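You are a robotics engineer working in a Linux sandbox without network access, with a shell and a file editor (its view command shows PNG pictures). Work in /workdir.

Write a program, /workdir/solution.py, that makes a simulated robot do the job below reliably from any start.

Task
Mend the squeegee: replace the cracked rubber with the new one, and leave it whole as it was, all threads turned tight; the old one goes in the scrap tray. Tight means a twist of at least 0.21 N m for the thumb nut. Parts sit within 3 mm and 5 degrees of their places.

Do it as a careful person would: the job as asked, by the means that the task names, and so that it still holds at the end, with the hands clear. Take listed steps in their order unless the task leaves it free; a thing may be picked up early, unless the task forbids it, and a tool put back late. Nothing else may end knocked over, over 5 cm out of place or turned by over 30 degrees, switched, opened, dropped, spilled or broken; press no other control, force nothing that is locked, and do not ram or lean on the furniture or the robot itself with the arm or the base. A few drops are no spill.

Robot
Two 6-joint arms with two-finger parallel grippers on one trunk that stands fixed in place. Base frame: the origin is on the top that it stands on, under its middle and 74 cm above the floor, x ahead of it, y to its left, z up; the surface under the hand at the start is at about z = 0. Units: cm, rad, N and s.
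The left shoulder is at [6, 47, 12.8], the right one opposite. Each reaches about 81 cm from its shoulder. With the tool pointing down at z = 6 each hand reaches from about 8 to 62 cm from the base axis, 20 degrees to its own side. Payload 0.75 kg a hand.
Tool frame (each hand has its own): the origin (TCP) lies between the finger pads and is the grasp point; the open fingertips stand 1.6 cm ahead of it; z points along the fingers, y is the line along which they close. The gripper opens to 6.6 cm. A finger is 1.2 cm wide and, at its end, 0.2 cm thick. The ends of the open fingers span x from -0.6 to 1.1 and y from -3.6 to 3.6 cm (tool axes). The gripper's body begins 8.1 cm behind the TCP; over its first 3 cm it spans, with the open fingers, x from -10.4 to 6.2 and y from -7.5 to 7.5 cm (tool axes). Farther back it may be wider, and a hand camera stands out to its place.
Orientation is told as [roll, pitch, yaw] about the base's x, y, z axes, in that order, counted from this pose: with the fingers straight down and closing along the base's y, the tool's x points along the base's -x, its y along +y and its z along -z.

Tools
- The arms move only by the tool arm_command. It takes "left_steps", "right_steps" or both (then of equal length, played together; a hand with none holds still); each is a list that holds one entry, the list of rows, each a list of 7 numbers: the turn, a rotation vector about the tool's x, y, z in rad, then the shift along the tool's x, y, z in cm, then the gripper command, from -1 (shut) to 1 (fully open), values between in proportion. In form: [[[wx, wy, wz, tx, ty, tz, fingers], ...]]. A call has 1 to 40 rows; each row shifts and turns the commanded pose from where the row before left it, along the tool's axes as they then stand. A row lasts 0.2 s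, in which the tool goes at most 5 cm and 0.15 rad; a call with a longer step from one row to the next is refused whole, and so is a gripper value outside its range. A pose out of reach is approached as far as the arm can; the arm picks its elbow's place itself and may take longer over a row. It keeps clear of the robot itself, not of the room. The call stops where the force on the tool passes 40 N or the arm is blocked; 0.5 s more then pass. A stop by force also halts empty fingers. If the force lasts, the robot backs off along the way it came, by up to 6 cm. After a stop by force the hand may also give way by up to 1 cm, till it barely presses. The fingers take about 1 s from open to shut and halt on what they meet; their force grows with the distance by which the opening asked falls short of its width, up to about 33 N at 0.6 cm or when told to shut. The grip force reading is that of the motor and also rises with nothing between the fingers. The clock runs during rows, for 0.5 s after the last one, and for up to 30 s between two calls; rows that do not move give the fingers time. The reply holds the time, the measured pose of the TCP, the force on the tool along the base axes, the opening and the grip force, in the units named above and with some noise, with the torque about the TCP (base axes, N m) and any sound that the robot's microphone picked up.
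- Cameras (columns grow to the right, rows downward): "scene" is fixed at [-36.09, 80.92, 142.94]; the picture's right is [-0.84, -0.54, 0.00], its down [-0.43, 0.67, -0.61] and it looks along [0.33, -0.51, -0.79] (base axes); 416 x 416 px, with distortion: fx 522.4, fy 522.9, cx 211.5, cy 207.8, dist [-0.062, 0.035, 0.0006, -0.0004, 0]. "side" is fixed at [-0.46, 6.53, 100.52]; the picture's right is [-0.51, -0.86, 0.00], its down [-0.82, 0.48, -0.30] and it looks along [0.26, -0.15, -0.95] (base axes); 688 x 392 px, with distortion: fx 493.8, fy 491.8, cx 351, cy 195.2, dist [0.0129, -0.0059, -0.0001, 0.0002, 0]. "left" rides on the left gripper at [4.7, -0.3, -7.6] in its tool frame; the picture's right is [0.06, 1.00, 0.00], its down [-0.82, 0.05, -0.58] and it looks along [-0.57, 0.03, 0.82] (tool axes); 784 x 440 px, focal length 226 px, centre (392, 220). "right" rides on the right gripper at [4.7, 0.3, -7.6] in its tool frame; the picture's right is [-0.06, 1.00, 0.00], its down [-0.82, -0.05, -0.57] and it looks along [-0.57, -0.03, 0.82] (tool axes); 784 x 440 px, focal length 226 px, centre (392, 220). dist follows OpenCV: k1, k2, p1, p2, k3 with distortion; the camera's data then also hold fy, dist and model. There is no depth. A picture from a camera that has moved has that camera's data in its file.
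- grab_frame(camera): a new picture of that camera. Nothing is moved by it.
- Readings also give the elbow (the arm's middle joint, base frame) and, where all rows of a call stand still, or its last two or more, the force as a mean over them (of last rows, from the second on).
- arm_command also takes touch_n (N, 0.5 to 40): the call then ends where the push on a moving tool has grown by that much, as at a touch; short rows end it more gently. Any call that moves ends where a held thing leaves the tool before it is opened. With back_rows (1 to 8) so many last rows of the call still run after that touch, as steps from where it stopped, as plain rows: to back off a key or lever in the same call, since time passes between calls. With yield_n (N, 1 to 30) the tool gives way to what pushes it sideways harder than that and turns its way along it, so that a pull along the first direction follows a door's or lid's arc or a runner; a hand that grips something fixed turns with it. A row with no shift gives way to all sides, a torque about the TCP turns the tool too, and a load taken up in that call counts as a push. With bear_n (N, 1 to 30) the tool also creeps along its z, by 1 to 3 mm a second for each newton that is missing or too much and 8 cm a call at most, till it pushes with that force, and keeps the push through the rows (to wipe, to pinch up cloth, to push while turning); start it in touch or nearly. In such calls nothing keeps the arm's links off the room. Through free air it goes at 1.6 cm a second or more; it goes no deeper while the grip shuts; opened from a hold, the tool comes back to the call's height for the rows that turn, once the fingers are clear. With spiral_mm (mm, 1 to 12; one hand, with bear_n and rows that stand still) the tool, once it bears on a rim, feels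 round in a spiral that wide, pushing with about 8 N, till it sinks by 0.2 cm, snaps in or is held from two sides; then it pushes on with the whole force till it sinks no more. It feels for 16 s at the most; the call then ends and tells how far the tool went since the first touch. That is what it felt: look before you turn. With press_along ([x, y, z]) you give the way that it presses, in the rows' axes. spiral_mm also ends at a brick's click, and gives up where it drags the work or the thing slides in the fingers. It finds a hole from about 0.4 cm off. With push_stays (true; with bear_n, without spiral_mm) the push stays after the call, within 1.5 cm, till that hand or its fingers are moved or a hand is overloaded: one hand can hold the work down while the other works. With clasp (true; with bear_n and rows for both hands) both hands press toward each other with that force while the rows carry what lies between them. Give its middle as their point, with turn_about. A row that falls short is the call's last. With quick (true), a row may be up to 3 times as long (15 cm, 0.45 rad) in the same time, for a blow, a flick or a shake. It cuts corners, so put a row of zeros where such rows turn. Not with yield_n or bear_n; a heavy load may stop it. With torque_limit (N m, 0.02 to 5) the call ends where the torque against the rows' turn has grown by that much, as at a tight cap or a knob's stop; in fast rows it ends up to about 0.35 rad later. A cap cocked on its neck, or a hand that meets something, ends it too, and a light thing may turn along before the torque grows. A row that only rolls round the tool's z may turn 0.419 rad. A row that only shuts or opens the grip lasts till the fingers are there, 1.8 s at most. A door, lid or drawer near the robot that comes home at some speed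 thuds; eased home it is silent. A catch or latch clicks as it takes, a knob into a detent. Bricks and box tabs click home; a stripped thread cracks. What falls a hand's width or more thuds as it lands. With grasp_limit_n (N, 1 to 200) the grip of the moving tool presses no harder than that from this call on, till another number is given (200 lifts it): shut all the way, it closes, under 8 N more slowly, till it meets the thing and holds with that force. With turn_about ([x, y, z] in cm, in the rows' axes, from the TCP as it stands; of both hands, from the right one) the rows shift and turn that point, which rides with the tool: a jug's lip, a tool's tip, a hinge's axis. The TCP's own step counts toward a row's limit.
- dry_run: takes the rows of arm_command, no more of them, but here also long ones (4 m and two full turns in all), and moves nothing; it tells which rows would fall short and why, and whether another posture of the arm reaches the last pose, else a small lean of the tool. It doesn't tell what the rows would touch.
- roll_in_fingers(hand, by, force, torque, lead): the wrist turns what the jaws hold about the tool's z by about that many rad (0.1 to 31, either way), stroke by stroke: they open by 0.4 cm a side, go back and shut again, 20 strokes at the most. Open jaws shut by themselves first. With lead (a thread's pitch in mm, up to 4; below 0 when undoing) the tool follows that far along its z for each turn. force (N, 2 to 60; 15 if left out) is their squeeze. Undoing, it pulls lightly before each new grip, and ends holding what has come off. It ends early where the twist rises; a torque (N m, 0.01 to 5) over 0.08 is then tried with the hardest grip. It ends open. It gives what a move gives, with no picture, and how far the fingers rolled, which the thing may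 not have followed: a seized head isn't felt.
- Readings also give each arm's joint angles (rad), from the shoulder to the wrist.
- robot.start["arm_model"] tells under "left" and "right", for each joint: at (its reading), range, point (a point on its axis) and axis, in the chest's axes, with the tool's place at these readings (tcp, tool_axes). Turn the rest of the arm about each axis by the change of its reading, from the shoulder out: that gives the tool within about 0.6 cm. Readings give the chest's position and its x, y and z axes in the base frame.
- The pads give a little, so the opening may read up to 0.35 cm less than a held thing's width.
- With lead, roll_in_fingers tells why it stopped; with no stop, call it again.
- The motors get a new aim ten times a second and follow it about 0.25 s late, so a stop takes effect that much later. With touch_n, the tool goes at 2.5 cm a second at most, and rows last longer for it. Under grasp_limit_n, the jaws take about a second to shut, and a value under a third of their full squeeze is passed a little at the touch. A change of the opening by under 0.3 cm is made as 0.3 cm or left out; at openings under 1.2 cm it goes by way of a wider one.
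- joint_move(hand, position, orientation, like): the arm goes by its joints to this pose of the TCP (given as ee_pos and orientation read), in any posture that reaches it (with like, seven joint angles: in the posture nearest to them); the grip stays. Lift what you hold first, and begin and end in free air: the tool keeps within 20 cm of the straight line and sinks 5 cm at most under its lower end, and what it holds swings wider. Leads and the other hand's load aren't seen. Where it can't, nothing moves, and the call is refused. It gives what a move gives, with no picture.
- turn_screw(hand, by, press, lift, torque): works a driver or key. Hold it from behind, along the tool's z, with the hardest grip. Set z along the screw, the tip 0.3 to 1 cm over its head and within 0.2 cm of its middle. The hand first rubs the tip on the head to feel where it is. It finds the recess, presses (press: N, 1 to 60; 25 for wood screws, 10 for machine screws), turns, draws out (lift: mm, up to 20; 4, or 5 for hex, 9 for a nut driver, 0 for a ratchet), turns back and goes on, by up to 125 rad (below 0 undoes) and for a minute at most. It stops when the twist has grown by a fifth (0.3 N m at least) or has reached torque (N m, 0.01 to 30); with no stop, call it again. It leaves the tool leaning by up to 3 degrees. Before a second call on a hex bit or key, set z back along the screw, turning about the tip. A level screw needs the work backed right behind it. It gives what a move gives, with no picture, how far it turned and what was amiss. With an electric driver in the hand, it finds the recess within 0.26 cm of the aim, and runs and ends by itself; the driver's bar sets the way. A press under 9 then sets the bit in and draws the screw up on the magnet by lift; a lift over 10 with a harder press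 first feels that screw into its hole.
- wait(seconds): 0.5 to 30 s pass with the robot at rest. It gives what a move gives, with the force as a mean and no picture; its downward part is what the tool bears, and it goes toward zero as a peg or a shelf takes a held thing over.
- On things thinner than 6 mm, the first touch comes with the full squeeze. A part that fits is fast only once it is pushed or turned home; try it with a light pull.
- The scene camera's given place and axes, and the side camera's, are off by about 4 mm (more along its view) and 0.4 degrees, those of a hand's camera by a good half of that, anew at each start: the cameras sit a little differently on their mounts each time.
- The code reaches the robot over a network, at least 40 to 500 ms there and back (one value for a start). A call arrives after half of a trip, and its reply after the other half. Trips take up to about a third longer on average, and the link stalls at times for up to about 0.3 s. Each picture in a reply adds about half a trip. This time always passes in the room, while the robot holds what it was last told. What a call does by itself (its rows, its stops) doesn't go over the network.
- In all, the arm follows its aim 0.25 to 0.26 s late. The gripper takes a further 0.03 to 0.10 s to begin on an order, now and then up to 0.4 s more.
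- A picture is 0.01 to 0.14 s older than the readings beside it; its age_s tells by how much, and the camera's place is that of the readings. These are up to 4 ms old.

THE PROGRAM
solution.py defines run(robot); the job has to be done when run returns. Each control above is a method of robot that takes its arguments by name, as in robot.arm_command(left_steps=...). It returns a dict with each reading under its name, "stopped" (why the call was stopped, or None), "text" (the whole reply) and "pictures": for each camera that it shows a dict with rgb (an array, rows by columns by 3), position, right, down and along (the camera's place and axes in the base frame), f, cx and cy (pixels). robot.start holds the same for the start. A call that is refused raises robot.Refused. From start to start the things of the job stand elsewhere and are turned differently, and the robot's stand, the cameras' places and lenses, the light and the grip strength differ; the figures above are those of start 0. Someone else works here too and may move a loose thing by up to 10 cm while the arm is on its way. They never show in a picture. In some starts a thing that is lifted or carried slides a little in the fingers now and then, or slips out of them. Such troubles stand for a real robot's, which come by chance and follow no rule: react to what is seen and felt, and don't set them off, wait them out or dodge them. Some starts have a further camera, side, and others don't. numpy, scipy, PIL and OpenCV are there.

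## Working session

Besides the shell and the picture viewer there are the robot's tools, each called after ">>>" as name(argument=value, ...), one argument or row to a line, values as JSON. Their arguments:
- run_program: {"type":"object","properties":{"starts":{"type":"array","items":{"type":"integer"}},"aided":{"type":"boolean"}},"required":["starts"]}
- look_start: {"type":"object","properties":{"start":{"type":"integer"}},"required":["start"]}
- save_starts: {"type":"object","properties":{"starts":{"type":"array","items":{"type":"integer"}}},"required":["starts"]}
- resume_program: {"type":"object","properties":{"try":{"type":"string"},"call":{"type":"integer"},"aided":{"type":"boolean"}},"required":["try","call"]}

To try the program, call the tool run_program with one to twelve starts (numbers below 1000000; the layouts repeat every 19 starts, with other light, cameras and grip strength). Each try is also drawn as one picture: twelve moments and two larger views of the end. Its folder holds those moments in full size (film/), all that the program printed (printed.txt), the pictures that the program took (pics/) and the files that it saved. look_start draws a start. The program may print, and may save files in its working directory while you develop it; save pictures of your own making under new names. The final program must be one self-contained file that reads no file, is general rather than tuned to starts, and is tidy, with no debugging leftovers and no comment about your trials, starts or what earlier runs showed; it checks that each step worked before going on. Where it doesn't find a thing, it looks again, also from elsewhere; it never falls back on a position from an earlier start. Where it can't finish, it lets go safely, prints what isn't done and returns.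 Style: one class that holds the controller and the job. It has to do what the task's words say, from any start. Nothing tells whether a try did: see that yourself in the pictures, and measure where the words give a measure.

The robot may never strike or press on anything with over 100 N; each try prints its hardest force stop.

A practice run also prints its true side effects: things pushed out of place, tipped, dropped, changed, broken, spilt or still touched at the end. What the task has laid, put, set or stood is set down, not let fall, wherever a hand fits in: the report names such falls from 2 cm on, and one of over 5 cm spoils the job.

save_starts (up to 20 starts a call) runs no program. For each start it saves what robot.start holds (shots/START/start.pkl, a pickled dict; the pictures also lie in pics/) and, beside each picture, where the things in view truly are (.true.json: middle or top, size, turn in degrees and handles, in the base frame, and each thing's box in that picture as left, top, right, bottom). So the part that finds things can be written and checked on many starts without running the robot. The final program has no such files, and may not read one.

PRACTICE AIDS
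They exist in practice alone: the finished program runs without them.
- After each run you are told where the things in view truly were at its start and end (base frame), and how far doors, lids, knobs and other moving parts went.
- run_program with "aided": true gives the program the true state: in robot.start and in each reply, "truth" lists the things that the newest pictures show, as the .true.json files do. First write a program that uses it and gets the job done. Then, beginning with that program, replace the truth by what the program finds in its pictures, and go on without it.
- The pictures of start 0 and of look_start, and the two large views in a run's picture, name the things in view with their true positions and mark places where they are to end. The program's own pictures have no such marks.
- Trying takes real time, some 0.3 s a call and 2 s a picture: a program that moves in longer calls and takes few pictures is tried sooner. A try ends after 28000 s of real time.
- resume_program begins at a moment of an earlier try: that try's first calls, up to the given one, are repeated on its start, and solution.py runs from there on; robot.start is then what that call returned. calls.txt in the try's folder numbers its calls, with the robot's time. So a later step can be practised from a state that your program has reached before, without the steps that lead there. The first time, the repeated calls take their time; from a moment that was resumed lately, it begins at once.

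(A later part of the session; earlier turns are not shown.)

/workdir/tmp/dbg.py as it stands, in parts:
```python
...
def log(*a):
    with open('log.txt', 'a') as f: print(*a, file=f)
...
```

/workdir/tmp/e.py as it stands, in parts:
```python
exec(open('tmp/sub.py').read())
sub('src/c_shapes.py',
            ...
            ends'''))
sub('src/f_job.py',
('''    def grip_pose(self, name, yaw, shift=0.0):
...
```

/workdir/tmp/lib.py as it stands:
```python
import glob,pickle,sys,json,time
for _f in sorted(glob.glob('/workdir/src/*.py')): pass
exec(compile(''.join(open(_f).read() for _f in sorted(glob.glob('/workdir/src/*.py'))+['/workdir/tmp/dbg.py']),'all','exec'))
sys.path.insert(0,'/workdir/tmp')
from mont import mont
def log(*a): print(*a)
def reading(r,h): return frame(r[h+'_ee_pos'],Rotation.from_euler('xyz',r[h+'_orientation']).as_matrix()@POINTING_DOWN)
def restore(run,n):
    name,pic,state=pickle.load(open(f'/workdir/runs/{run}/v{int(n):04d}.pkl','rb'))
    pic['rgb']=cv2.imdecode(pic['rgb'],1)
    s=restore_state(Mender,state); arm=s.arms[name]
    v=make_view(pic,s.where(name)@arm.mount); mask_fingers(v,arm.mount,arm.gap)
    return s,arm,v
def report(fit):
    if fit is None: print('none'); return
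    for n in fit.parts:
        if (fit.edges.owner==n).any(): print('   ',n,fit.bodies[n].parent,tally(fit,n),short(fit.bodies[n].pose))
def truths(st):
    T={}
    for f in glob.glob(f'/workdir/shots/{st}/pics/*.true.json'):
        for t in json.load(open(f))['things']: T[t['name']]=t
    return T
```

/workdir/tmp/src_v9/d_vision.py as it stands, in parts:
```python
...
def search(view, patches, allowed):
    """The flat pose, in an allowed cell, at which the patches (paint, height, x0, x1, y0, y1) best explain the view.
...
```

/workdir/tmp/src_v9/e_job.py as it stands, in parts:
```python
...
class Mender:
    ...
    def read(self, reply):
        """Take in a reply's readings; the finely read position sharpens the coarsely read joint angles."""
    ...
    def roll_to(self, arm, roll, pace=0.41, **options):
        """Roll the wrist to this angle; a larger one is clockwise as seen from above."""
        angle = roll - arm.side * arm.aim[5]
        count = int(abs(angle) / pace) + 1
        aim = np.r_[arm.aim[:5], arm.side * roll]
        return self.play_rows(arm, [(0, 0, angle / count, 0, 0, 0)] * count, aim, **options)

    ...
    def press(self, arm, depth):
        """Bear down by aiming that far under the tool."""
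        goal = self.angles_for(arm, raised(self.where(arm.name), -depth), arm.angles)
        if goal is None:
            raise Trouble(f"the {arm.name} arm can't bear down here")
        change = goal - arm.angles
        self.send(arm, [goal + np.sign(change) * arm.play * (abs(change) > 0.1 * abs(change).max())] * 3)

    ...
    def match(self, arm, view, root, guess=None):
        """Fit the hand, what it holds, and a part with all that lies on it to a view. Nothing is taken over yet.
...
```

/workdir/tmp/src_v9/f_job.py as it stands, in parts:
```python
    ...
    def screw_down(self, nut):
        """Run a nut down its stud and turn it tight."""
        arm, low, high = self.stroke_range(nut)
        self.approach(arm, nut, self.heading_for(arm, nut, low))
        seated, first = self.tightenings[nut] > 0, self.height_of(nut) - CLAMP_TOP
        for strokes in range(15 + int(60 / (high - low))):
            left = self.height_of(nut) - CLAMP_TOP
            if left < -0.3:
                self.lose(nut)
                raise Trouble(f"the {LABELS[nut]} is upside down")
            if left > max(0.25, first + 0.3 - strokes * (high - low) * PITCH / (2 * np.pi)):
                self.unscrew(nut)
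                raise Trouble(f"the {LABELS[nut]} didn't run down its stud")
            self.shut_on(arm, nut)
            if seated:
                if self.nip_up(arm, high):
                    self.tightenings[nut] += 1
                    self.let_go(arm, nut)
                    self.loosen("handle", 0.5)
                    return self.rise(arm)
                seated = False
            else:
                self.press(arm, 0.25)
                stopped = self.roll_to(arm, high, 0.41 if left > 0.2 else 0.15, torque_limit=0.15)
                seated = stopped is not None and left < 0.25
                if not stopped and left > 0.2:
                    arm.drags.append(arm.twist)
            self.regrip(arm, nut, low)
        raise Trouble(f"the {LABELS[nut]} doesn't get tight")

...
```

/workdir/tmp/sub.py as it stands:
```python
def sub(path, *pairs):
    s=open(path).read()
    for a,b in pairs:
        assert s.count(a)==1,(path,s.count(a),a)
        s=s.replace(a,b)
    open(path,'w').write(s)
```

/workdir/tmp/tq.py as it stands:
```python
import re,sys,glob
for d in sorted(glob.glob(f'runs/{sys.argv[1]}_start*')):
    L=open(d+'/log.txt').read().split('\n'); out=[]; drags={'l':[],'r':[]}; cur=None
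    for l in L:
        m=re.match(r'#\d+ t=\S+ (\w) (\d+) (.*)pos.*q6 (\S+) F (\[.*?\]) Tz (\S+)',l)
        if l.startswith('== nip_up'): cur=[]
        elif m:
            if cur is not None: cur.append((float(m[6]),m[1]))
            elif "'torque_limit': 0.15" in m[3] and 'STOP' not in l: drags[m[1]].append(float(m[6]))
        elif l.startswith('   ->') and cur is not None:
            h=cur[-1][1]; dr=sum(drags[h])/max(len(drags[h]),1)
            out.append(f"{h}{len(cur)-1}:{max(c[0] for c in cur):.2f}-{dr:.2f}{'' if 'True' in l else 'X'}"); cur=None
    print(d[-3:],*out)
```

>>> run_program(
  starts=[152,153,154,155,156,157,158,159,160,161,162,163],
)

```text
start 152: the program ran to its end; ended at 1001 s after 604 calls; force stops 0; side effects: none; picture: runs/046_start152/film.png
truly, at the start (base frame, cm): squeegee handle middle [28.7, -7.7, 2.2], turned -112.0 degrees; new rubber middle [24.8, -29.3, 0.5], turned -131.0 degrees; clamp strip middle [25.7, -6.5, 2.2], turned -112.0 degrees; thumb nut middle [27.5, -1.8, 3.3], turned -112.0 degrees; thumb nut middle [23.8, -11.1, 3.3], turned -112.0 degrees; cracked rubber middle [24.4, -5.9, 1.4], turned -112.0 degrees; scrap top [32.6, 21.9, 0.4], turned -79.0 degrees; squeegee leaflet middle [54.8, -5.0, 13.3], turned -85.0 degrees; scrap tray middle [32.6, 21.9, 1.3], turned -79.0 degrees
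truly, at the end (base frame, cm): squeegee handle middle [29.1, -8.7, 2.2], turned -118.0 degrees; new rubber middle [24.9, -6.6, 1.3], turned -118.0 degrees; clamp strip middle [26.1, -7.2, 2.2], turned -118.0 degrees; thumb nut middle [28.6, -2.8, 3.3], turned -93.0 degrees; thumb nut middle [23.9, -11.6, 3.3], turned -133.0 degrees; cracked rubber middle [32.6, 21.7, 0.9], turned -80.0 degrees; scrap top [32.6, 21.9, 0.4], turned -79.0 degrees; scrap tray middle [32.6, 21.9, 1.3], turned -79.0 degrees
The squeegee is mended.

start 153: the program ran to its end; ended at 1197 s after 620 calls; force stops 0; side effects: none; picture: runs/046_start153/film.png
truly, at the start (base frame, cm): squeegee handle middle [25.0, 4.3, 2.2], turned -81.0 degrees; new rubber middle [34.4, -32.1, 0.5], turned 105.0 degrees; clamp strip middle [21.8, 3.8, 2.2], turned -81.0 degrees; thumb nut middle [21.0, 8.8, 3.3], turned -81.0 degrees; thumb nut middle [22.5, -1.1, 3.3], turned -81.0 degrees; cracked rubber middle [20.4, 3.6, 1.4], turned -81.0 degrees; scrap top [28.9, 31.5, 0.4], turned -96.0 degrees; scrap tray middle [28.9, 31.5, 1.3], turned -96.0 degrees; squeegee leaflet middle [58.5, 7.9, 13.3], turned -78.0 degrees
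truly, at the end (base frame, cm): squeegee handle middle [23.1, 3.9, 2.2], turned -107.0 degrees; new rubber middle [18.8, 5.2, 1.3], turned -107.0 degrees; clamp strip middle [20.0, 4.7, 2.2], turned -107.0 degrees; thumb nut middle [21.4, 9.6, 3.3], turned -114.0 degrees; thumb nut middle [18.5, 0.0, 3.3], turned -128.0 degrees; cracked rubber middle [28.8, 31.2, 0.9], turned -96.0 degrees; scrap top [28.9, 31.5, 0.4], turned -96.0 degrees; scrap tray middle [28.9, 31.5, 1.3], turned -96.0 degrees
Trouble: the first thumb nut doesn't show where it should be.
The squeegee is mended.

start 154: the program ran to its end; ended at 1090 s after 640 calls; force stops 0; side effects: none; picture: runs/046_start154/film.png
truly, at the start (base frame, cm): squeegee handle middle [37.0, 1.9, 2.2], turned -8.0 degrees; new rubber middle [27.0, -29.7, 0.5], turned -25.0 degrees; clamp strip middle [36.6, -1.3, 2.2], turned -8.0 degrees; thumb nut middle [31.6, -0.6, 3.3], turned -8.0 degrees; thumb nut middle [41.5, -2.0, 3.3], turned -8.0 degrees; cracked rubber middle [36.4, -2.7, 1.4], turned -8.0 degrees; scrap top [43.6, 22.4, 0.4], turned -90.0 degrees; scrap tray middle [43.6, 22.4, 1.3], turned -90.0 degrees; squeegee leaflet middle [62.9, -2.3, 13.3], turned -96.0 degrees
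truly, at the end (base frame, cm): squeegee handle middle [37.5, 0.3, 2.2], turned -12.0 degrees; new rubber middle [36.4, -4.2, 1.3], turned -12.0 degrees; clamp strip middle [36.9, -2.9, 2.2], turned -12.0 degrees; thumb nut middle [31.9, -1.9, 3.3], turned 40.0 degrees; thumb nut middle [41.7, -3.9, 3.3], turned -61.0 degrees; cracked rubber middle [43.7, 22.3, 0.9], turned -90.0 degrees; scrap top [43.6, 22.4, 0.4], turned -90.0 degrees; scrap tray middle [43.6, 22.4, 1.3], turned -90.0 degrees
The squeegee is mended.

start 155: the program ran to its end; ended at 998 s after 628 calls; force stops 0; side effects: none; picture: runs/046_start155/film.png
truly, at the start (base frame, cm): squeegee handle middle [11.9, -18.2, 2.2], turned -83.0 degrees; new rubber middle [30.6, -6.8, 0.5], turned -164.0 degrees; clamp strip middle [8.7, -18.5, 2.2], turned -83.0 degrees; thumb nut middle [8.1, -13.6, 3.3], turned -83.0 degrees; thumb nut middle [9.2, -23.5, 3.3], turned -83.0 degrees; cracked rubber middle [7.3, -18.7, 1.4], turned -83.0 degrees; scrap top [15.4, 17.4, 0.4], turned -81.0 degrees; lid middle [57.0, 79.0, 8.1], turned -80.0 degrees; empty brown ink tub middle [57.0, 79.0, 4.1], turned -80.0 degrees; scrap tray middle [15.4, 17.4, 1.3], turned -81.0 degrees
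truly, at the end (base frame, cm): squeegee handle middle [12.5, -17.8, 2.2], turned -89.0 degrees; new rubber middle [7.9, -18.0, 1.3], turned -89.0 degrees; clamp strip middle [9.3, -17.8, 2.2], turned -89.0 degrees; thumb nut middle [9.1, -12.9, 3.3], turned -82.0 degrees; thumb nut middle [9.4, -22.9, 3.3], turned -71.0 degrees; cracked rubber middle [15.5, 17.4, 0.9], turned 99.0 degrees; scrap top [15.4, 17.4, 0.4], turned -81.0 degrees; scrap tray middle [15.4, 17.4, 1.3], turned -81.0 degrees; lid middle [57.0, 79.0, 8.1], turned -80.0 degrees
The squeegee is mended.

start 156: the program ran to its end; ended at 1117 s after 663 calls; force stops 0; side effects: none; picture: runs/046_start156/film.png
truly, at the start (base frame, cm): squeegee handle middle [35.1, 3.7, 2.2], turned -55.0 degrees; new rubber middle [26.5, -24.6, 0.5], turned 129.0 degrees; clamp strip middle [32.5, 1.9, 2.2], turned -55.0 degrees; thumb nut middle [29.6, 5.9, 3.3], turned -55.0 degrees; thumb nut middle [35.4, -2.2, 3.3], turned -55.0 degrees; cracked rubber middle [31.3, 1.0, 1.4], turned -55.0 degrees; scrap top [32.0, 29.3, 0.4], turned -110.0 degrees; scrap tray middle [32.0, 29.3, 1.3], turned -110.0 degrees; squeegee leaflet middle [56.8, 8.8, 13.3], turned -89.0 degrees
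truly, at the end (base frame, cm): squeegee handle middle [34.9, 4.4, 2.2], turned -70.0 degrees; new rubber middle [30.5, 2.9, 1.3], turned -70.0 degrees; clamp strip middle [31.9, 3.2, 2.2], turned -70.0 degrees; thumb nut middle [30.1, 8.0, 3.3], turned -49.0 degrees; thumb nut middle [33.5, -1.4, 3.3], turned -30.0 degrees; cracked rubber middle [31.9, 29.0, 0.9], turned -110.0 degrees; scrap top [32.0, 29.2, 0.4], turned -110.0 degrees; scrap tray middle [32.0, 29.2, 1.3], turned -110.0 degrees
Trouble: the left arm was stopped (stopped in row 8 (left hand): the held thing left the tool; the commanded pose is now the measured one).
Trouble: the right arm was stopped (stopped in row 9 (right hand): the held thing left the tool; the commanded pose is now the measured one).
The squeegee is mended.

start 157: the program ran to its end; ended at 1165 s after 615 calls; force stops 0; side effects: none; picture: runs/046_start157/film.png
truly, at the start (base frame, cm): squeegee handle middle [15.0, -23.1, 2.2], turned -98.0 degrees; new rubber middle [32.0, -24.3, 0.5], turned -47.0 degrees; clamp strip middle [11.8, -22.7, 2.2], turned -98.0 degrees; thumb nut middle [12.5, -17.7, 3.3], turned -98.0 degrees; thumb nut middle [11.1, -27.6, 3.3], turned -98.0 degrees; cracked rubber middle [10.4, -22.5, 1.4], turned -98.0 degrees; scrap top [24.2, -0.5, 0.4], turned 17.0 degrees; lid middle [62.0, 79.0, 8.1], turned -80.0 degrees; empty brown ink tub middle [62.0, 79.0, 4.1], turned -80.0 degrees
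truly, at the end (base frame, cm): squeegee handle middle [15.1, -22.3, 2.2], turned -108.0 degrees; new rubber middle [10.6, -21.0, 1.3], turned -109.0 degrees; clamp strip middle [12.0, -21.3, 2.2], turned -108.0 degrees; thumb nut middle [13.5, -16.6, 3.3], turned -54.0 degrees; thumb nut middle [10.5, -26.1, 3.3], turned -141.0 degrees; cracked rubber middle [24.1, -0.4, 0.9], turned -163.0 degrees; scrap top [24.2, -0.5, 0.4], turned 17.0 degrees
The squeegee is mended.

start 158: the program ran to its end; ended at 1022 s after 611 calls; force stops 0; side effects: none; picture: runs/046_start158/film.png
truly, at the start (base frame, cm): squeegee handle middle [20.6, -2.9, 2.2], turned -62.0 degrees; new rubber middle [16.8, -23.1, 0.5], turned 30.0 degrees; clamp strip middle [17.7, -4.4, 2.2], turned -62.0 degrees; thumb nut middle [15.4, 0.0, 3.3], turned -62.0 degrees; thumb nut middle [20.1, -8.8, 3.3], turned -62.0 degrees; cracked rubber middle [16.5, -5.0, 1.4], turned -62.0 degrees; scrap top [16.0, 24.3, 0.4], turned -81.0 degrees; squeegee leaflet middle [50.5, 8.6, 13.3], turned -83.0 degrees; scrap tray middle [16.0, 24.3, 1.3], turned -81.0 degrees
truly, at the end (base frame, cm): squeegee handle middle [22.1, -2.5, 2.2], turned -64.0 degrees; new rubber middle [18.0, -4.5, 1.3], turned -64.0 degrees; clamp strip middle [19.3, -3.9, 2.2], turned -64.0 degrees; thumb nut middle [16.9, 0.6, 3.3], turned -44.0 degrees; thumb nut middle [21.4, -8.4, 3.3], turned -78.0 degrees; cracked rubber middle [16.2, 24.4, 0.9], turned -81.0 degrees; scrap top [16.0, 24.2, 0.4], turned -81.0 degrees; scrap tray middle [16.0, 24.2, 1.3], turned -81.0 degrees
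The squeegee is mended.

start 159: the program ran to its end; ended at 1025 s after 602 calls; force stops 0; side effects: none; picture: runs/046_start159/film.png
truly, at the start (base frame, cm): squeegee handle middle [14.8, -4.0, 2.2], turned -101.0 degrees; new rubber middle [16.3, -24.1, 0.5], turned -29.0 degrees; clamp strip middle [11.7, -3.4, 2.2], turned -101.0 degrees; thumb nut middle [12.6, 1.5, 3.3], turned -101.0 degrees; thumb nut middle [10.7, -8.3, 3.3], turned -101.0 degrees; cracked rubber middle [10.3, -3.1, 1.4], turned -101.0 degrees; scrap top [22.1, 22.0, 0.4], turned -76.0 degrees; squeegee leaflet middle [49.3, -7.2, 13.3], turned -89.0 degrees; scrap tray middle [22.1, 22.0, 1.3], turned -76.0 degrees
truly, at the end (base frame, cm): squeegee handle middle [14.1, -4.8, 2.2], turned -107.0 degrees; new rubber middle [9.7, -3.5, 1.3], turned -106.0 degrees; clamp strip middle [11.0, -3.8, 2.2], turned -107.0 degrees; thumb nut middle [12.4, 0.9, 3.3], turned -118.0 degrees; thumb nut middle [9.6, -8.7, 3.3], turned -58.0 degrees; cracked rubber middle [21.8, 22.0, 0.9], turned -76.0 degrees; scrap top [22.1, 22.0, 0.4], turned -76.0 degrees; scrap tray middle [22.1, 22.0, 1.3], turned -76.0 degrees
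The squeegee is mended.

start 160: the program ran to its end; ended at 1117 s after 635 calls; force stops 0; side effects: none; picture: runs/046_start160/film.png
truly, at the start (base frame, cm): squeegee handle middle [24.5, -2.5, 2.2], turned -101.0 degrees; new rubber middle [42.0, 4.4, 0.5], turned -56.0 degrees; clamp strip middle [21.3, -1.9, 2.2], turned -101.0 degrees; thumb nut middle [22.2, 3.1, 3.3], turned -101.0 degrees; thumb nut middle [20.4, -6.8, 3.3], turned -101.0 degrees; cracked rubber middle [20.0, -1.6, 1.4], turned -101.0 degrees; scrap top [26.1, 27.3, 0.4], turned -92.0 degrees; scrap tray middle [26.1, 27.3, 1.3], turned -92.0 degrees; squeegee leaflet middle [61.9, -4.1, 13.3], turned -90.0 degrees
truly, at the end (base frame, cm): squeegee handle middle [25.0, -3.3, 2.2], turned -105.0 degrees; new rubber middle [20.6, -2.2, 1.3], turned -105.0 degrees; clamp strip middle [22.0, -2.5, 2.2], turned -105.0 degrees; thumb nut middle [23.2, 2.3, 3.3], turned -113.0 degrees; thumb nut middle [20.6, -7.3, 3.3], turned -134.0 degrees; cracked rubber middle [26.2, 27.3, 0.9], turned -92.0 degrees; scrap top [26.1, 27.3, 0.4], turned -92.0 degrees; scrap tray middle [26.1, 27.3, 1.3], turned -92.0 degrees
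Trouble: the left arm was stopped (stopped in row 6 (left hand): the held thing left the tool; the commanded pose is now the measured one).
Trouble: the right arm was stopped (stopped in row 7 (right hand): the held thing left the tool; the commanded pose is now the measured one).
The squeegee is mended.

start 161: the program ran to its end; ended at 911 s after 566 calls; force stops 0; side effects: none; picture: runs/046_start161/film.png
truly, at the start (base frame, cm): squeegee handle middle [22.7, -9.4, 2.2], turned -86.0 degrees; new rubber middle [39.5, -5.2, 0.5], turned 129.0 degrees; clamp strip middle [19.5, -9.6, 2.2], turned -86.0 degrees; thumb nut middle [19.2, -4.6, 3.3], turned -86.0 degrees; thumb nut middle [19.8, -14.6, 3.3], turned -86.0 degrees; cracked rubber middle [18.1, -9.7, 1.4], turned -86.0 degrees; scrap top [29.7, 16.9, 0.4], turned 153.0 degrees; scrap tray middle [29.7, 16.9, 1.3], turned 153.0 degrees; squeegee leaflet middle [63.2, 18.4, 13.3], turned -94.0 degrees
truly, at the end (base frame, cm): squeegee handle middle [23.4, -9.0, 2.2], turned -88.0 degrees; new rubber middle [18.8, -9.1, 1.3], turned -88.0 degrees; clamp strip middle [20.2, -9.1, 2.2], turned -88.0 degrees; thumb nut middle [20.0, -4.1, 3.3], turned 25.0 degrees; thumb nut middle [20.3, -14.1, 3.3], turned -81.0 degrees; cracked rubber middle [29.5, 16.9, 0.9], turned -27.0 degrees; scrap top [29.7, 16.9, 0.4], turned 153.0 degrees; scrap tray middle [29.7, 16.9, 1.3], turned 153.0 degrees
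The squeegee is mended.

start 162: the program ran to its end; ended at 1011 s after 668 calls; force stops 0; side effects: none; picture: runs/046_start162/film.png
truly, at the start (base frame, cm): squeegee handle middle [19.6, -28.0, 2.2], turned -94.0 degrees; new rubber middle [54.4, -36.1, 0.5], turned -172.0 degrees; clamp strip middle [16.4, -27.8, 2.2], turned -94.0 degrees; thumb nut middle [16.7, -22.8, 3.3], turned -94.0 degrees; thumb nut middle [16.0, -32.8, 3.3], turned -94.0 degrees; cracked rubber middle [15.0, -27.7, 1.4], turned -94.0 degrees; scrap top [31.4, 17.5, 0.4], turned -100.0 degrees; scrap tray middle [31.4, 17.5, 1.3], turned -100.0 degrees
truly, at the end (base frame, cm): squeegee handle middle [19.3, -27.8, 2.2], turned -105.0 degrees; new rubber middle [14.8, -26.7, 1.3], turned -105.0 degrees; clamp strip middle [16.2, -27.0, 2.2], turned -105.0 degrees; thumb nut middle [17.4, -22.1, 3.3], turned -123.0 degrees; thumb nut middle [14.9, -31.8, 3.3], turned -13.0 degrees; cracked rubber middle [31.4, 17.5, 0.9], turned -100.0 degrees; scrap top [31.4, 17.5, 0.4], turned -100.0 degrees; scrap tray middle [31.4, 17.5, 1.3], turned -100.0 degrees
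The squeegee is mended.

start 163: the program ran to its end; ended at 1033 s after 643 calls; force stops 0; side effects: none; picture: runs/046_start163/film.png
truly, at the start (base frame, cm): squeegee handle middle [21.8, 1.4, 2.2], turned -109.0 degrees; new rubber middle [22.0, -23.3, 0.5], turned 175.0 degrees; clamp strip middle [18.7, 2.4, 2.2], turned -109.0 degrees; thumb nut middle [20.3, 7.1, 3.3], turned -109.0 degrees; thumb nut middle [17.1, -2.3, 3.3], turned -109.0 degrees; cracked rubber middle [17.4, 2.9, 1.4], turned -109.0 degrees; scrap top [26.7, 30.2, 0.4], turned -76.0 degrees; squeegee leaflet middle [49.7, -3.9, 13.3], turned -81.0 degrees; scrap tray middle [26.7, 30.2, 1.3], turned -76.0 degrees
truly, at the end (base frame, cm): squeegee handle middle [21.7, 1.1, 2.2], turned -117.0 degrees; new rubber middle [17.7, 3.1, 1.3], turned -117.0 degrees; clamp strip middle [18.9, 2.6, 2.2], turned -117.0 degrees; thumb nut middle [21.1, 7.0, 3.3], turned -129.0 degrees; thumb nut middle [16.6, -1.9, 3.3], turned -108.0 degrees; cracked rubber middle [26.7, 30.1, 0.9], turned -76.0 degrees; scrap top [26.8, 30.3, 0.4], turned -76.0 degrees; scrap tray middle [26.8, 30.3, 1.3], turned -76.0 degrees
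Trouble: the left arm was stopped (stopped in row 7 (left hand): the held thing left the tool; the commanded pose is now the measured one).
Trouble: the left arm was stopped (stopped in row 10 (left hand): the held thing left the tool; the commanded pose is now the measured one).
Trouble: the left arm was stopped (stopped in row 7 (left hand): the held thing left the tool; the commanded pose is now the measured one).
The squeegee is mended.
```

```bash
cd /workdir && python tmp/tq.py 046 2>&1 | tail -14; grep -n "TROUBLE" runs/046_start153/log.txt; cat tmp/lg.sh
```

```text
152 r16:0.28-0.03X r5:0.43-0.03 r8:0.37-0.04 r9:0.42-0.04 r8:0.50-0.04
153 l16:0.50-0.01 l6:0.43-0.02 l4:0.38-0.02 l7:0.39-0.02
154 r9:0.50-0.03 r11:0.43-0.03 r12:0.42-0.03 r4:0.34-0.03
155 r7:0.51-0.05 r16:0.40-0.07 r15:0.47-0.07 r9:0.38-0.07
156 l10:0.32-0.05 r16:0.42-0.02 l14:0.56-0.05 r3:0.39-0.02
157 r16:0.16-0.05X r15:0.47-0.05 r10:0.48-0.03 r5:0.59-0.03 r10:0.32-0.03
158 r16:0.31-0.02X r11:0.39-0.02 r6:0.53-0.02 r5:0.34-0.02 r7:0.45-0.02
159 r9:0.49-0.05 r6:0.45-0.04 r10:0.46-0.04 r6:0.51-0.04
160 r7:0.38-0.04 r12:0.46-0.04 r5:0.44-0.04 r13:0.48-0.04
161 r12:0.31-0.01 r8:0.32-0.02 r4:0.41-0.02 r8:0.46-0.02
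162 r16:0.37-0.07X r7:0.54-0.07 r12:0.48-0.06 r9:0.49-0.06 r9:0.40-0.06
163 l8:0.39-0.04 l7:0.39-0.03 l9:0.42-0.03 l16:0.45-0.03
1018:!! TROUBLE in screw_down the first thumb nut doesn't show where it should be
#!/bin/bash
# lg.sh run from to [pattern to drop]
awk -v a=$2 -v b=$3 '/^#[0-9]+ /{n=substr($1,2)+0} n>=a && n<=b' /workdir/runs/$1/log.txt | grep -vE "${4:-TRUE}" | cut -c1-210
```

```bash
cd /workdir && sed -n 975,1060p runs/046_start153/log.txt | cut -c1-200
```

```text
#393 t=782.9 l 14  pos [21.06, 9.84, 5.17] q6 2.833 F [0.2, 0.1, -0.4] Tz 0.04 gap 3.91 0.0   
#394 grab left
   fit handle  {'handle': '21/21+6/6', 'new': '21/21+7/7', 'strip': '46/46+8/8', 'nut0': '0/0+70/72'} tool [-0.01 -0.   -0.01  0.   -0.    0.  ]
       handle None [22.42, 5.2, 0.0, -0.2, -0.11, -81.83]
       new handle [-0.07, -1.32, 0.9, -0.0, 0.06, -0.09]
       strip handle [0.09, 0.04, 1.81, -0.0, -0.05, 0.25]
       nut0 handle [-5.0, -0.0, 2.94, 0.0, -0.03, -0.0]
#395 t=785.7 l 5  pos [20.96, 10.16, 5.02] q6 2.834 F [-2.5, 5.2, -4.6] Tz 0.07 gap 3.91 0.0   
     to [21.73 10.16  5.11] miss [-2.   0.6  1.3] mm [-5. -5. -0.]
#396 t=787.7 l 5  pos [21.06, 10.03, 5.13] q6 2.836 F [-0.2, -0.5, -1.9] Tz -0.02 gap 3.91 0.3   
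     to [21.73 10.16  5.11] miss [-0.6 -0.2  0.1] mm [-0. -2.  0.]
#397 t=789.4 l 3  pos [21.05, 10.01, 5.14] q6 2.836 F [0.5, 0.2, -0.2] Tz 0.04 gap 2.67 33.0   
#398 t=790.9 l 3  pos [21.06, 10.01, 5.13] q6 2.836 F [-2.1, 3.2, 8.0] Tz -0.03 gap 2.67 32.9   
#399 t=795.1 l 14 {'torque_limit': 0.15} pos [21.06, 9.95, 4.99] q6 -2.843 F [-0.9, 0.3, 8.7] Tz 0.0 gap 2.64 33.1   
#400 t=796.5 l 2  pos [21.06, 9.95, 5.0] q6 -2.847 F [2.6, -3.5, 0.9] Tz 0.02 gap 2.64 32.9   
#401 t=798.2 l 3  pos [21.07, 9.92, 5.0] q6 -2.847 F [1.1, -3.2, 0.7] Tz -0.02 gap 3.84 0.0   
#402 t=801.9 l 14  pos [21.13, 9.94, 5.05] q6 2.838 F [1.7, -1.1, 0.1] Tz -0.05 gap 3.84 0.0   
#403 grab left
   fit handle  {'handle': '21/21+23/23', 'new': '34/45+6/6', 'strip': '45/46+8/8', 'nut0': '0/0+67/72'} tool [-0.01 -0.    0.01  0.   -0.   -0.  ]
       handle None [22.41, 5.15, 0.0, -0.19, -0.11, -82.75]
       new handle [-0.07, -1.33, 0.9, 0.01, 0.05, 0.0]
       strip handle [0.09, 0.03, 1.81, -0.01, -0.04, 0.26]
       nut0 handle [-5.0, -0.0, 2.81, 0.0, -0.01, 0.0]
#404 t=804.5 l 3  pos [21.11, 9.92, 5.06] q6 2.845 F [-0.1, 2.5, -0.6] Tz 0.03 gap 2.7 33.1   
#405 t=806.0 l 3  pos [21.11, 9.91, 5.05] q6 2.845 F [-0.4, 0.0, 12.8] Tz -0.02 gap 2.7 33.9   
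#406 t=810.1 l 14 {'torque_limit': 0.15} pos [21.07, 9.89, 4.88] q6 -2.838 F [0.3, 0.5, 7.0] Tz 0.01 gap 2.7 33.1   
#407 t=811.5 l 2  pos [21.07, 9.89, 4.88] q6 -2.841 F [2.7, -2.8, 1.4] Tz -0.03 gap 2.7 32.8   
#408 t=813.3 l 3  pos [21.08, 9.86, 4.89] q6 -2.841 F [2.6, -3.4, 0.0] Tz -0.03 gap 3.88 0.0   
#409 t=817.2 l 14  pos [21.11, 9.86, 4.93] q6 2.847 F [-0.3, 0.3, -1.2] Tz 0.02 gap 3.88 0.0   
#410 grab left
   fit handle  {'handle': '21/21+23/23', 'new': '32/45+7/7', 'strip': '44/46+8/8', 'nut0': '0/0+72/72'} tool [-0.   -0.   -0.02  0.   -0.    0.  ]
       handle None [22.42, 5.14, 0.0, -0.2, -0.11, -82.61]
       new handle [-0.07, -1.32, 0.9, 0.0, 0.06, 0.03]
       strip handle [0.09, 0.04, 1.8, -0.01, -0.05, 0.31]
       nut0 handle [-5.0, -0.0, 2.69, 0.0, -0.01, -0.0]
#411 t=819.7 l 3  pos [21.13, 9.84, 4.96] q6 2.848 F [0.3, -0.2, 0.0] Tz 0.01 gap 2.57 33.0   
#412 t=821.2 l 3  pos [21.15, 9.79, 4.95] q6 2.848 F [-1.4, 0.2, 11.7] Tz -0.01 gap 2.54 33.0   
#413 t=831.7 l 38 {'torque_limit': 0.15} pos [21.06, 9.76, 4.82] q6 -1.848 F [-0.3, 1.2, 0.2] Tz -0.21 gap 2.51 32.3 STOP stopped in row 32 (left hand): the torque grew by the amount asked; the comman
#414 t=833.0 l 2  pos [21.07, 9.76, 4.83] q6 -1.838 F [-0.6, 0.5, 0.6] Tz -0.05 gap 2.51 33.2   
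#415 t=834.9 l 3  pos [21.08, 9.77, 4.82] q6 -1.836 F [0.7, -0.6, 0.1] Tz 0.02 gap 3.91 0.0   
#416 t=838.2 l 12  pos [21.1, 9.8, 4.8] q6 2.848 F [0.3, -0.2, -0.7] Tz 0.0 gap 3.91 0.1   
#417 grab left
   fit handle  {'handle': '2/20+19/24', 'new': '0/21+0/6', 'strip': '1/47+2/8', 'nut0': '0/0+67/71'} tool [ 0.   -0.01 -0.    0.    0.    0.  ]
!! TROUBLE in screw_down the first thumb nut doesn't show where it should be
== recover @417
#418 t=841.3 l 7  pos [20.92, 9.9, 8.42] q6 2.869 F [-0.2, 0.6, -1.6] Tz -0.08 gap 3.91 0.1   
     to [21.77 10.    8.7 ] miss [-1.2  0.9  3.3] mm [ -5.  -5. -12.]
== screw_down nut0 @418
== stroke_range nut0 @418
   -> ['left', np.float64(-2.85), np.float64(2.85)]
== approach left nut0 1.7015513590674505 @418
#419 t=842.8 l 3  pos [20.93, 9.88, 8.45] q6 2.869 F [-0.5, 0.3, -1.5] Tz -0.01 gap 3.91 0.0   
#420 t=845.4 l 8  pos [23.74, 3.64, 13.05] q6 2.84 F [-0.5, 2.4, -1.8] Tz 0.05 gap 3.91 0.1   
     to [24.55  3.9  13.  ] miss [0.5 0.2 0.1] mm [-0. -2. -5.]
== sight left handle @420
#421 grab left
   fit handle  {'handle': '0/32+24/53', 'new': '0/48+1/9', 'strip': '0/100+3/21', 'nut0': '0/0+76/78'} tool [ 0.   -0.03  0.01  0.    0.    0.  ]
   fit handle guess0 {'handle': '30/30+44/47', 'new': '88/98+20/20', 'strip': '94/96+26/26', 'nut0': '0/0+76/78'} tool [ 0.02 -0.04 -0.03  0.    0.    0.  ]
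   fit handle guess0 {'handle': '37/37+17/77', 'new': '34/34+0/2', 'strip': '1/100+4/22', 'nut0': '0/0+0/79'} tool [ 0.02  0.02 -0.18 -0.    0.    0.  ]
       handle None [20.85, 5.03, -0.0, -0.01, -0.0, -99.37]
       new handle [-0.04, -1.29, 0.9, 0.01, 0.04, 0.17]
       strip handle [0.09, 0.07, 1.8, -0.07, -0.04, 0.38]
       nut0 handle [-5.0, 0.0, 2.64, -0.01, -0.0, 0.0]
   -> True
#422 t=849.1 l 8  pos [21.08, 9.63, 8.75] q6 2.824 F [0.4, -3.6, -1.2] Tz -0.01 gap 3.91 0.0   
     to [21.67  9.96  8.7 ] miss [ 1.6 -1.8 -0.2] mm [-2.  4.  2.]
#423 t=851.0 l 5  pos [20.96, 9.8, 8.4] q6 2.85 F [0.7, -0.8, -0.6] Tz -0.01 gap 3.91 0.1   
     to [21.67  9.96  8.31] miss [-0.2 -0.8 -0.6] mm [-0. -1. -1.]
#424 grab left
   fit handle  {'handle': '24/24+23/24', 'new': '37/37+13/13', 'strip': '54/54+8/8', 'nut0': '0/0+67/76'} tool [ 0.01 -0.01 -0.02  0.   -0.   -0.  ]
       handle None [20.84, 5.03, -0.0, -0.01, -0.0, -99.35]
       new handle [-0.07, -1.31, 0.9, -0.0, 0.03, -0.02]
       strip handle [0.11, 0.05, 1.8, -0.03, -0.02, 0.25]
       nut0 handle [-5.0, -0.0, 2.62, 0.01, -0.01, 0.0]
#425 t=854.2 l 7  pos [21.03, 9.83, 4.88] q6 2.852 F [-0.7, 4.7, -1.5] Tz 0.01 gap 3.91 0.0   
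     to [21.65  9.97  4.79] miss [-0.1 -1.1 -0.8] mm [ 2.  2. -1.]
#426 grab left
   fit handle  {'handle': '22/22+19/19', 'new': '30/30+11/11', 'strip': '48/48+7/8', 'nut0': '0/0+69/72'} tool [ 0.    0.02  0.04 -0.   -0.    0.  ]
       handle None [20.87, 5.06, -0.0, -0.01, -0.0, -99.34]
       new handle [-0.05, -1.3, 0.9, 0.0, 0.01, -0.03]
       strip handle [0.11, 0.04, 1.8, -0.02, -0.04, 0.23]
       nut0 handle [-5.0, -0.0, 2.61, -0.0, -0.01, 0.0]
#427 t=856.7 l 3  pos [21.0, 9.79, 4.9] q6 2.852 F [-1.8, 3.2, 0.4] Tz 0.06 gap 2.51 32.7   
#428 t=858.2 l 3  pos [21.01, 9.79, 4.87] q6 2.85 F [-2.0, -0.8, 16.6] Tz -0.02 gap 2.51 32.9   
#429 t=860.4 l 39 {'torque_limit': 0.15} pos [21.0, 9.78, 4.86] q6 2.428 F [-0.6, 2.0, 0.9] Tz -0.23 gap 2.51 33.5 STOP stopped in row 4 (left hand): the torque grew by the amount asked; the commanded
#430 t=861.8 l 2  pos [21.0, 9.78, 4.87] q6 2.438 F [-0.4, 1.0, 1.4] Tz -0.12 gap 2.51 32.8   
```

```bash
cd /workdir && cat > tmp/hturn.py <<'E'
import re,glob,sys
for f in sorted(glob.glob(f'/workdir/runs/{sys.argv[1]}_*/log.txt')):
    last=None; ev=[]; out=[]
    for l in open(f):
        if l.startswith('== ') and l.split()[1] in('unscrew','screw_down','nip_up','deliver','take_off','find'): ev.append(l.split()[1][:5])
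        if 'torque_limit' in l: 
            F=re.search(r'F \[.*?, .*?, (.*?)\]',l)[1]
            ev.append(('STOP' if 'STOP' in l else 'roll')+f'(Fz{F})')
        m=re.match(r'\s+handle None \[(.*)\]',l)
        if m:
            y=float(m[1].split(',')[5])
            if last is not None:
                d=(y-last+180)%360-180
                if abs(d)>2.5: out.append(f'{d:+.0f}:'+'/'.join(ev[-2:]))
            last=y; ev=ev[-1:] if False else []
    print(f.split('/')[-2][-3:],' '.join(out))
E
python tmp/hturn.py 046; python tmp/hturn.py 037
```

```text
152 +3:STOP(Fz2.4) -4:nip_u/deliv
153 -17:STOP(Fz0.2)/screw +5:STOP(Fz3.2) -4:nip_u/screw
154 
155 
156 -3:nip_u/screw -3:nip_u
157 -3:STOP(Fz0.5) -3:nip_u/deliv
158 +7:STOP(Fz0.1) -4:nip_u
159 -3:nip_u/screw
160 -3:nip_u
161 
162 +3: -3:nip_u -5:nip_u/screw
163 +3:STOP(Fz0.3) -3:nip_u
140 
141 -4:nip_u
142 +3:STOP(Fz0.6)
143 -6:STOP(Fz1.0)
144 -6:STOP(Fz0.7) -3:nip_u/deliv +8:STOP(Fz-0.5)
145 
146 -18:STOP(Fz-0.4)/screw -3:nip_u/screw
147 +3:STOP(Fz-0.6)
148 -3:nip_u/screw
149 -3:nip_u/screw -3:nip_u/screw
150 
151 
```

```bash
cd /workdir && python - <<'E'
exec(open('tmp/sub.py').read())
sub('src/f_job.py',("""                self.press(arm, 0.25)
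                stopped = self.roll_to(arm, high, 0.41 if left > 0.2 else 0.15, torque_limit=0.15)
""","""                depth, pace = (0.25, 0.41) if left > 0.2 else (0.45, 0.15)
                self.press(arm, depth)
                stopped = self.roll_to(arm, high, pace, torque_limit=0.15)
"""))
E
cat tmp/raw.py; for r in 200:495:520 205:436:460 201:528:560; do IFS=: read s a b <<<"$r"; echo "--- $s"; tmp/lg.sh 045_start$s $a $b 'TRUE (squee|new|cra|scr|thumb)|fit |^#.* t=|  to |^ +(handle|new|old|nut)' | cut -c1-120 | head -24; done
```

```text
exec(open('/workdir/tmp/lib.py').read())
ims=[]
for p in sys.argv[2:]:
    run=sys.argv[1]
    if '/' in p: run,p=p.split('/')
    name,pic,state=pickle.load(open(f'/workdir/runs/{run}/v{int(p):04d}.pkl','rb'))
    ims.append(cv2.imdecode(pic['rgb'],1)[...,::-1].copy())
mont(ims,2 if len(ims)>1 else 1,'/workdir/tmp/m1.png',1,labels=sys.argv[2:])
--- 200
#496 grab right
      TRUE clamp strip [29.1, -22.0, 5.6] -94.0 0 [5.1, 6.0]
       strip right [0.11, 0.01, 2.04, 179.83, -0.48, -0.16]
=== DROP strip 499 [2.25, 0.36, 4.0, 0.0, 0.0, -13.4]
== lose strip @501
!! TROUBLE in deliver harness drop
== recover @501
== find strip @501
== sight right strip @503
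#504 grab right
      TRUE clamp strip [16.9, -26.2, 3.1] -113.0 90 [1.8, 4.3]
   -> False
== sight right strip @506
#507 grab right
      TRUE clamp strip [16.9, -26.2, 3.1] -113.0 90 [1.8, 4.3]
   -> False
#508 grab scene
#509 grab side
#511 grab scene
#512 grab side
#514 grab right
      TRUE clamp strip [16.9, -26.2, 3.1] -113.0 90 [1.8, 4.3]
#517 grab left
      TRUE clamp strip [16.9, -26.2, 3.1] -113.0 90 [1.8, 4.3]
--- 205
#438 grab left
      TRUE clamp strip [41.3, 29.6, 5.5] -159.0 0 [5.1, 5.9]
       strip left [-0.05, -0.01, 1.82, 179.8, -0.34, 179.93]
=== DROP strip 440 [-1.8, -1.86, 4.72, 0.0, 0.0, -21.39]
== lose strip @442
!! TROUBLE in deliver harness drop
== recover @442
== find strip @442
== sight left strip @444
#445 grab left
      TRUE clamp strip [25.2, 10.5, 3.1] -164.0 90 [1.8, 4.3]
   -> False
== sight left strip @447
#448 grab left
      TRUE clamp strip [25.2, 10.5, 3.1] -164.0 90 [1.8, 4.3]
   -> False
#449 grab scene
#450 grab side
#452 grab scene
#453 grab side
#455 grab left
      TRUE clamp strip [25.2, 10.5, 3.1] -164.0 90 [1.8, 4.3]
#457 grab left
      TRUE clamp strip [25.2, 10.5, 3.1] -164.0 90 [1.8, 4.3]
--- 201
#530 grab right
      TRUE clamp strip [27.4, -14.1, 6.3] -107.0 88 [3.5, 9.0]
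== lose strip @535
!! TROUBLE in set_down the clamp strip doesn't lie where it was put
== recover @535
== find strip @535
== sight right strip @537
#538 grab right
      TRUE clamp strip [28.2, -14.0, 1.3] -107.0 90 [0.0, 2.5]
       strip~-78 None [24.09, 3.35, 0.89, 1.34, 0.04, -108.8]
   -> True
== take_off strip @538
== push_clear strip @538
== plan strip .. @538
   -> right 1.24 cost 12.9 0.0 True
== plan strip .. @538
   -> right 1.24 cost 12.9 0.0 True
== approach right strip 1.2425945101197713 .. @538
== sight right strip @540
#541 grab right
      TRUE clamp strip [28.2, -14.0, 1.3] -107.0 90 [0.0, 2.5]
   -> False
!! TROUBLE in approach the clamp strip isn't where it was
== recover @541
```

```bash
cd /workdir && python tmp/raw.py x 045_start200/504 045_start200/507 045_start205/445 045_start205/448 045_start201/538 045_start201/541
```

```text
(no output)
```

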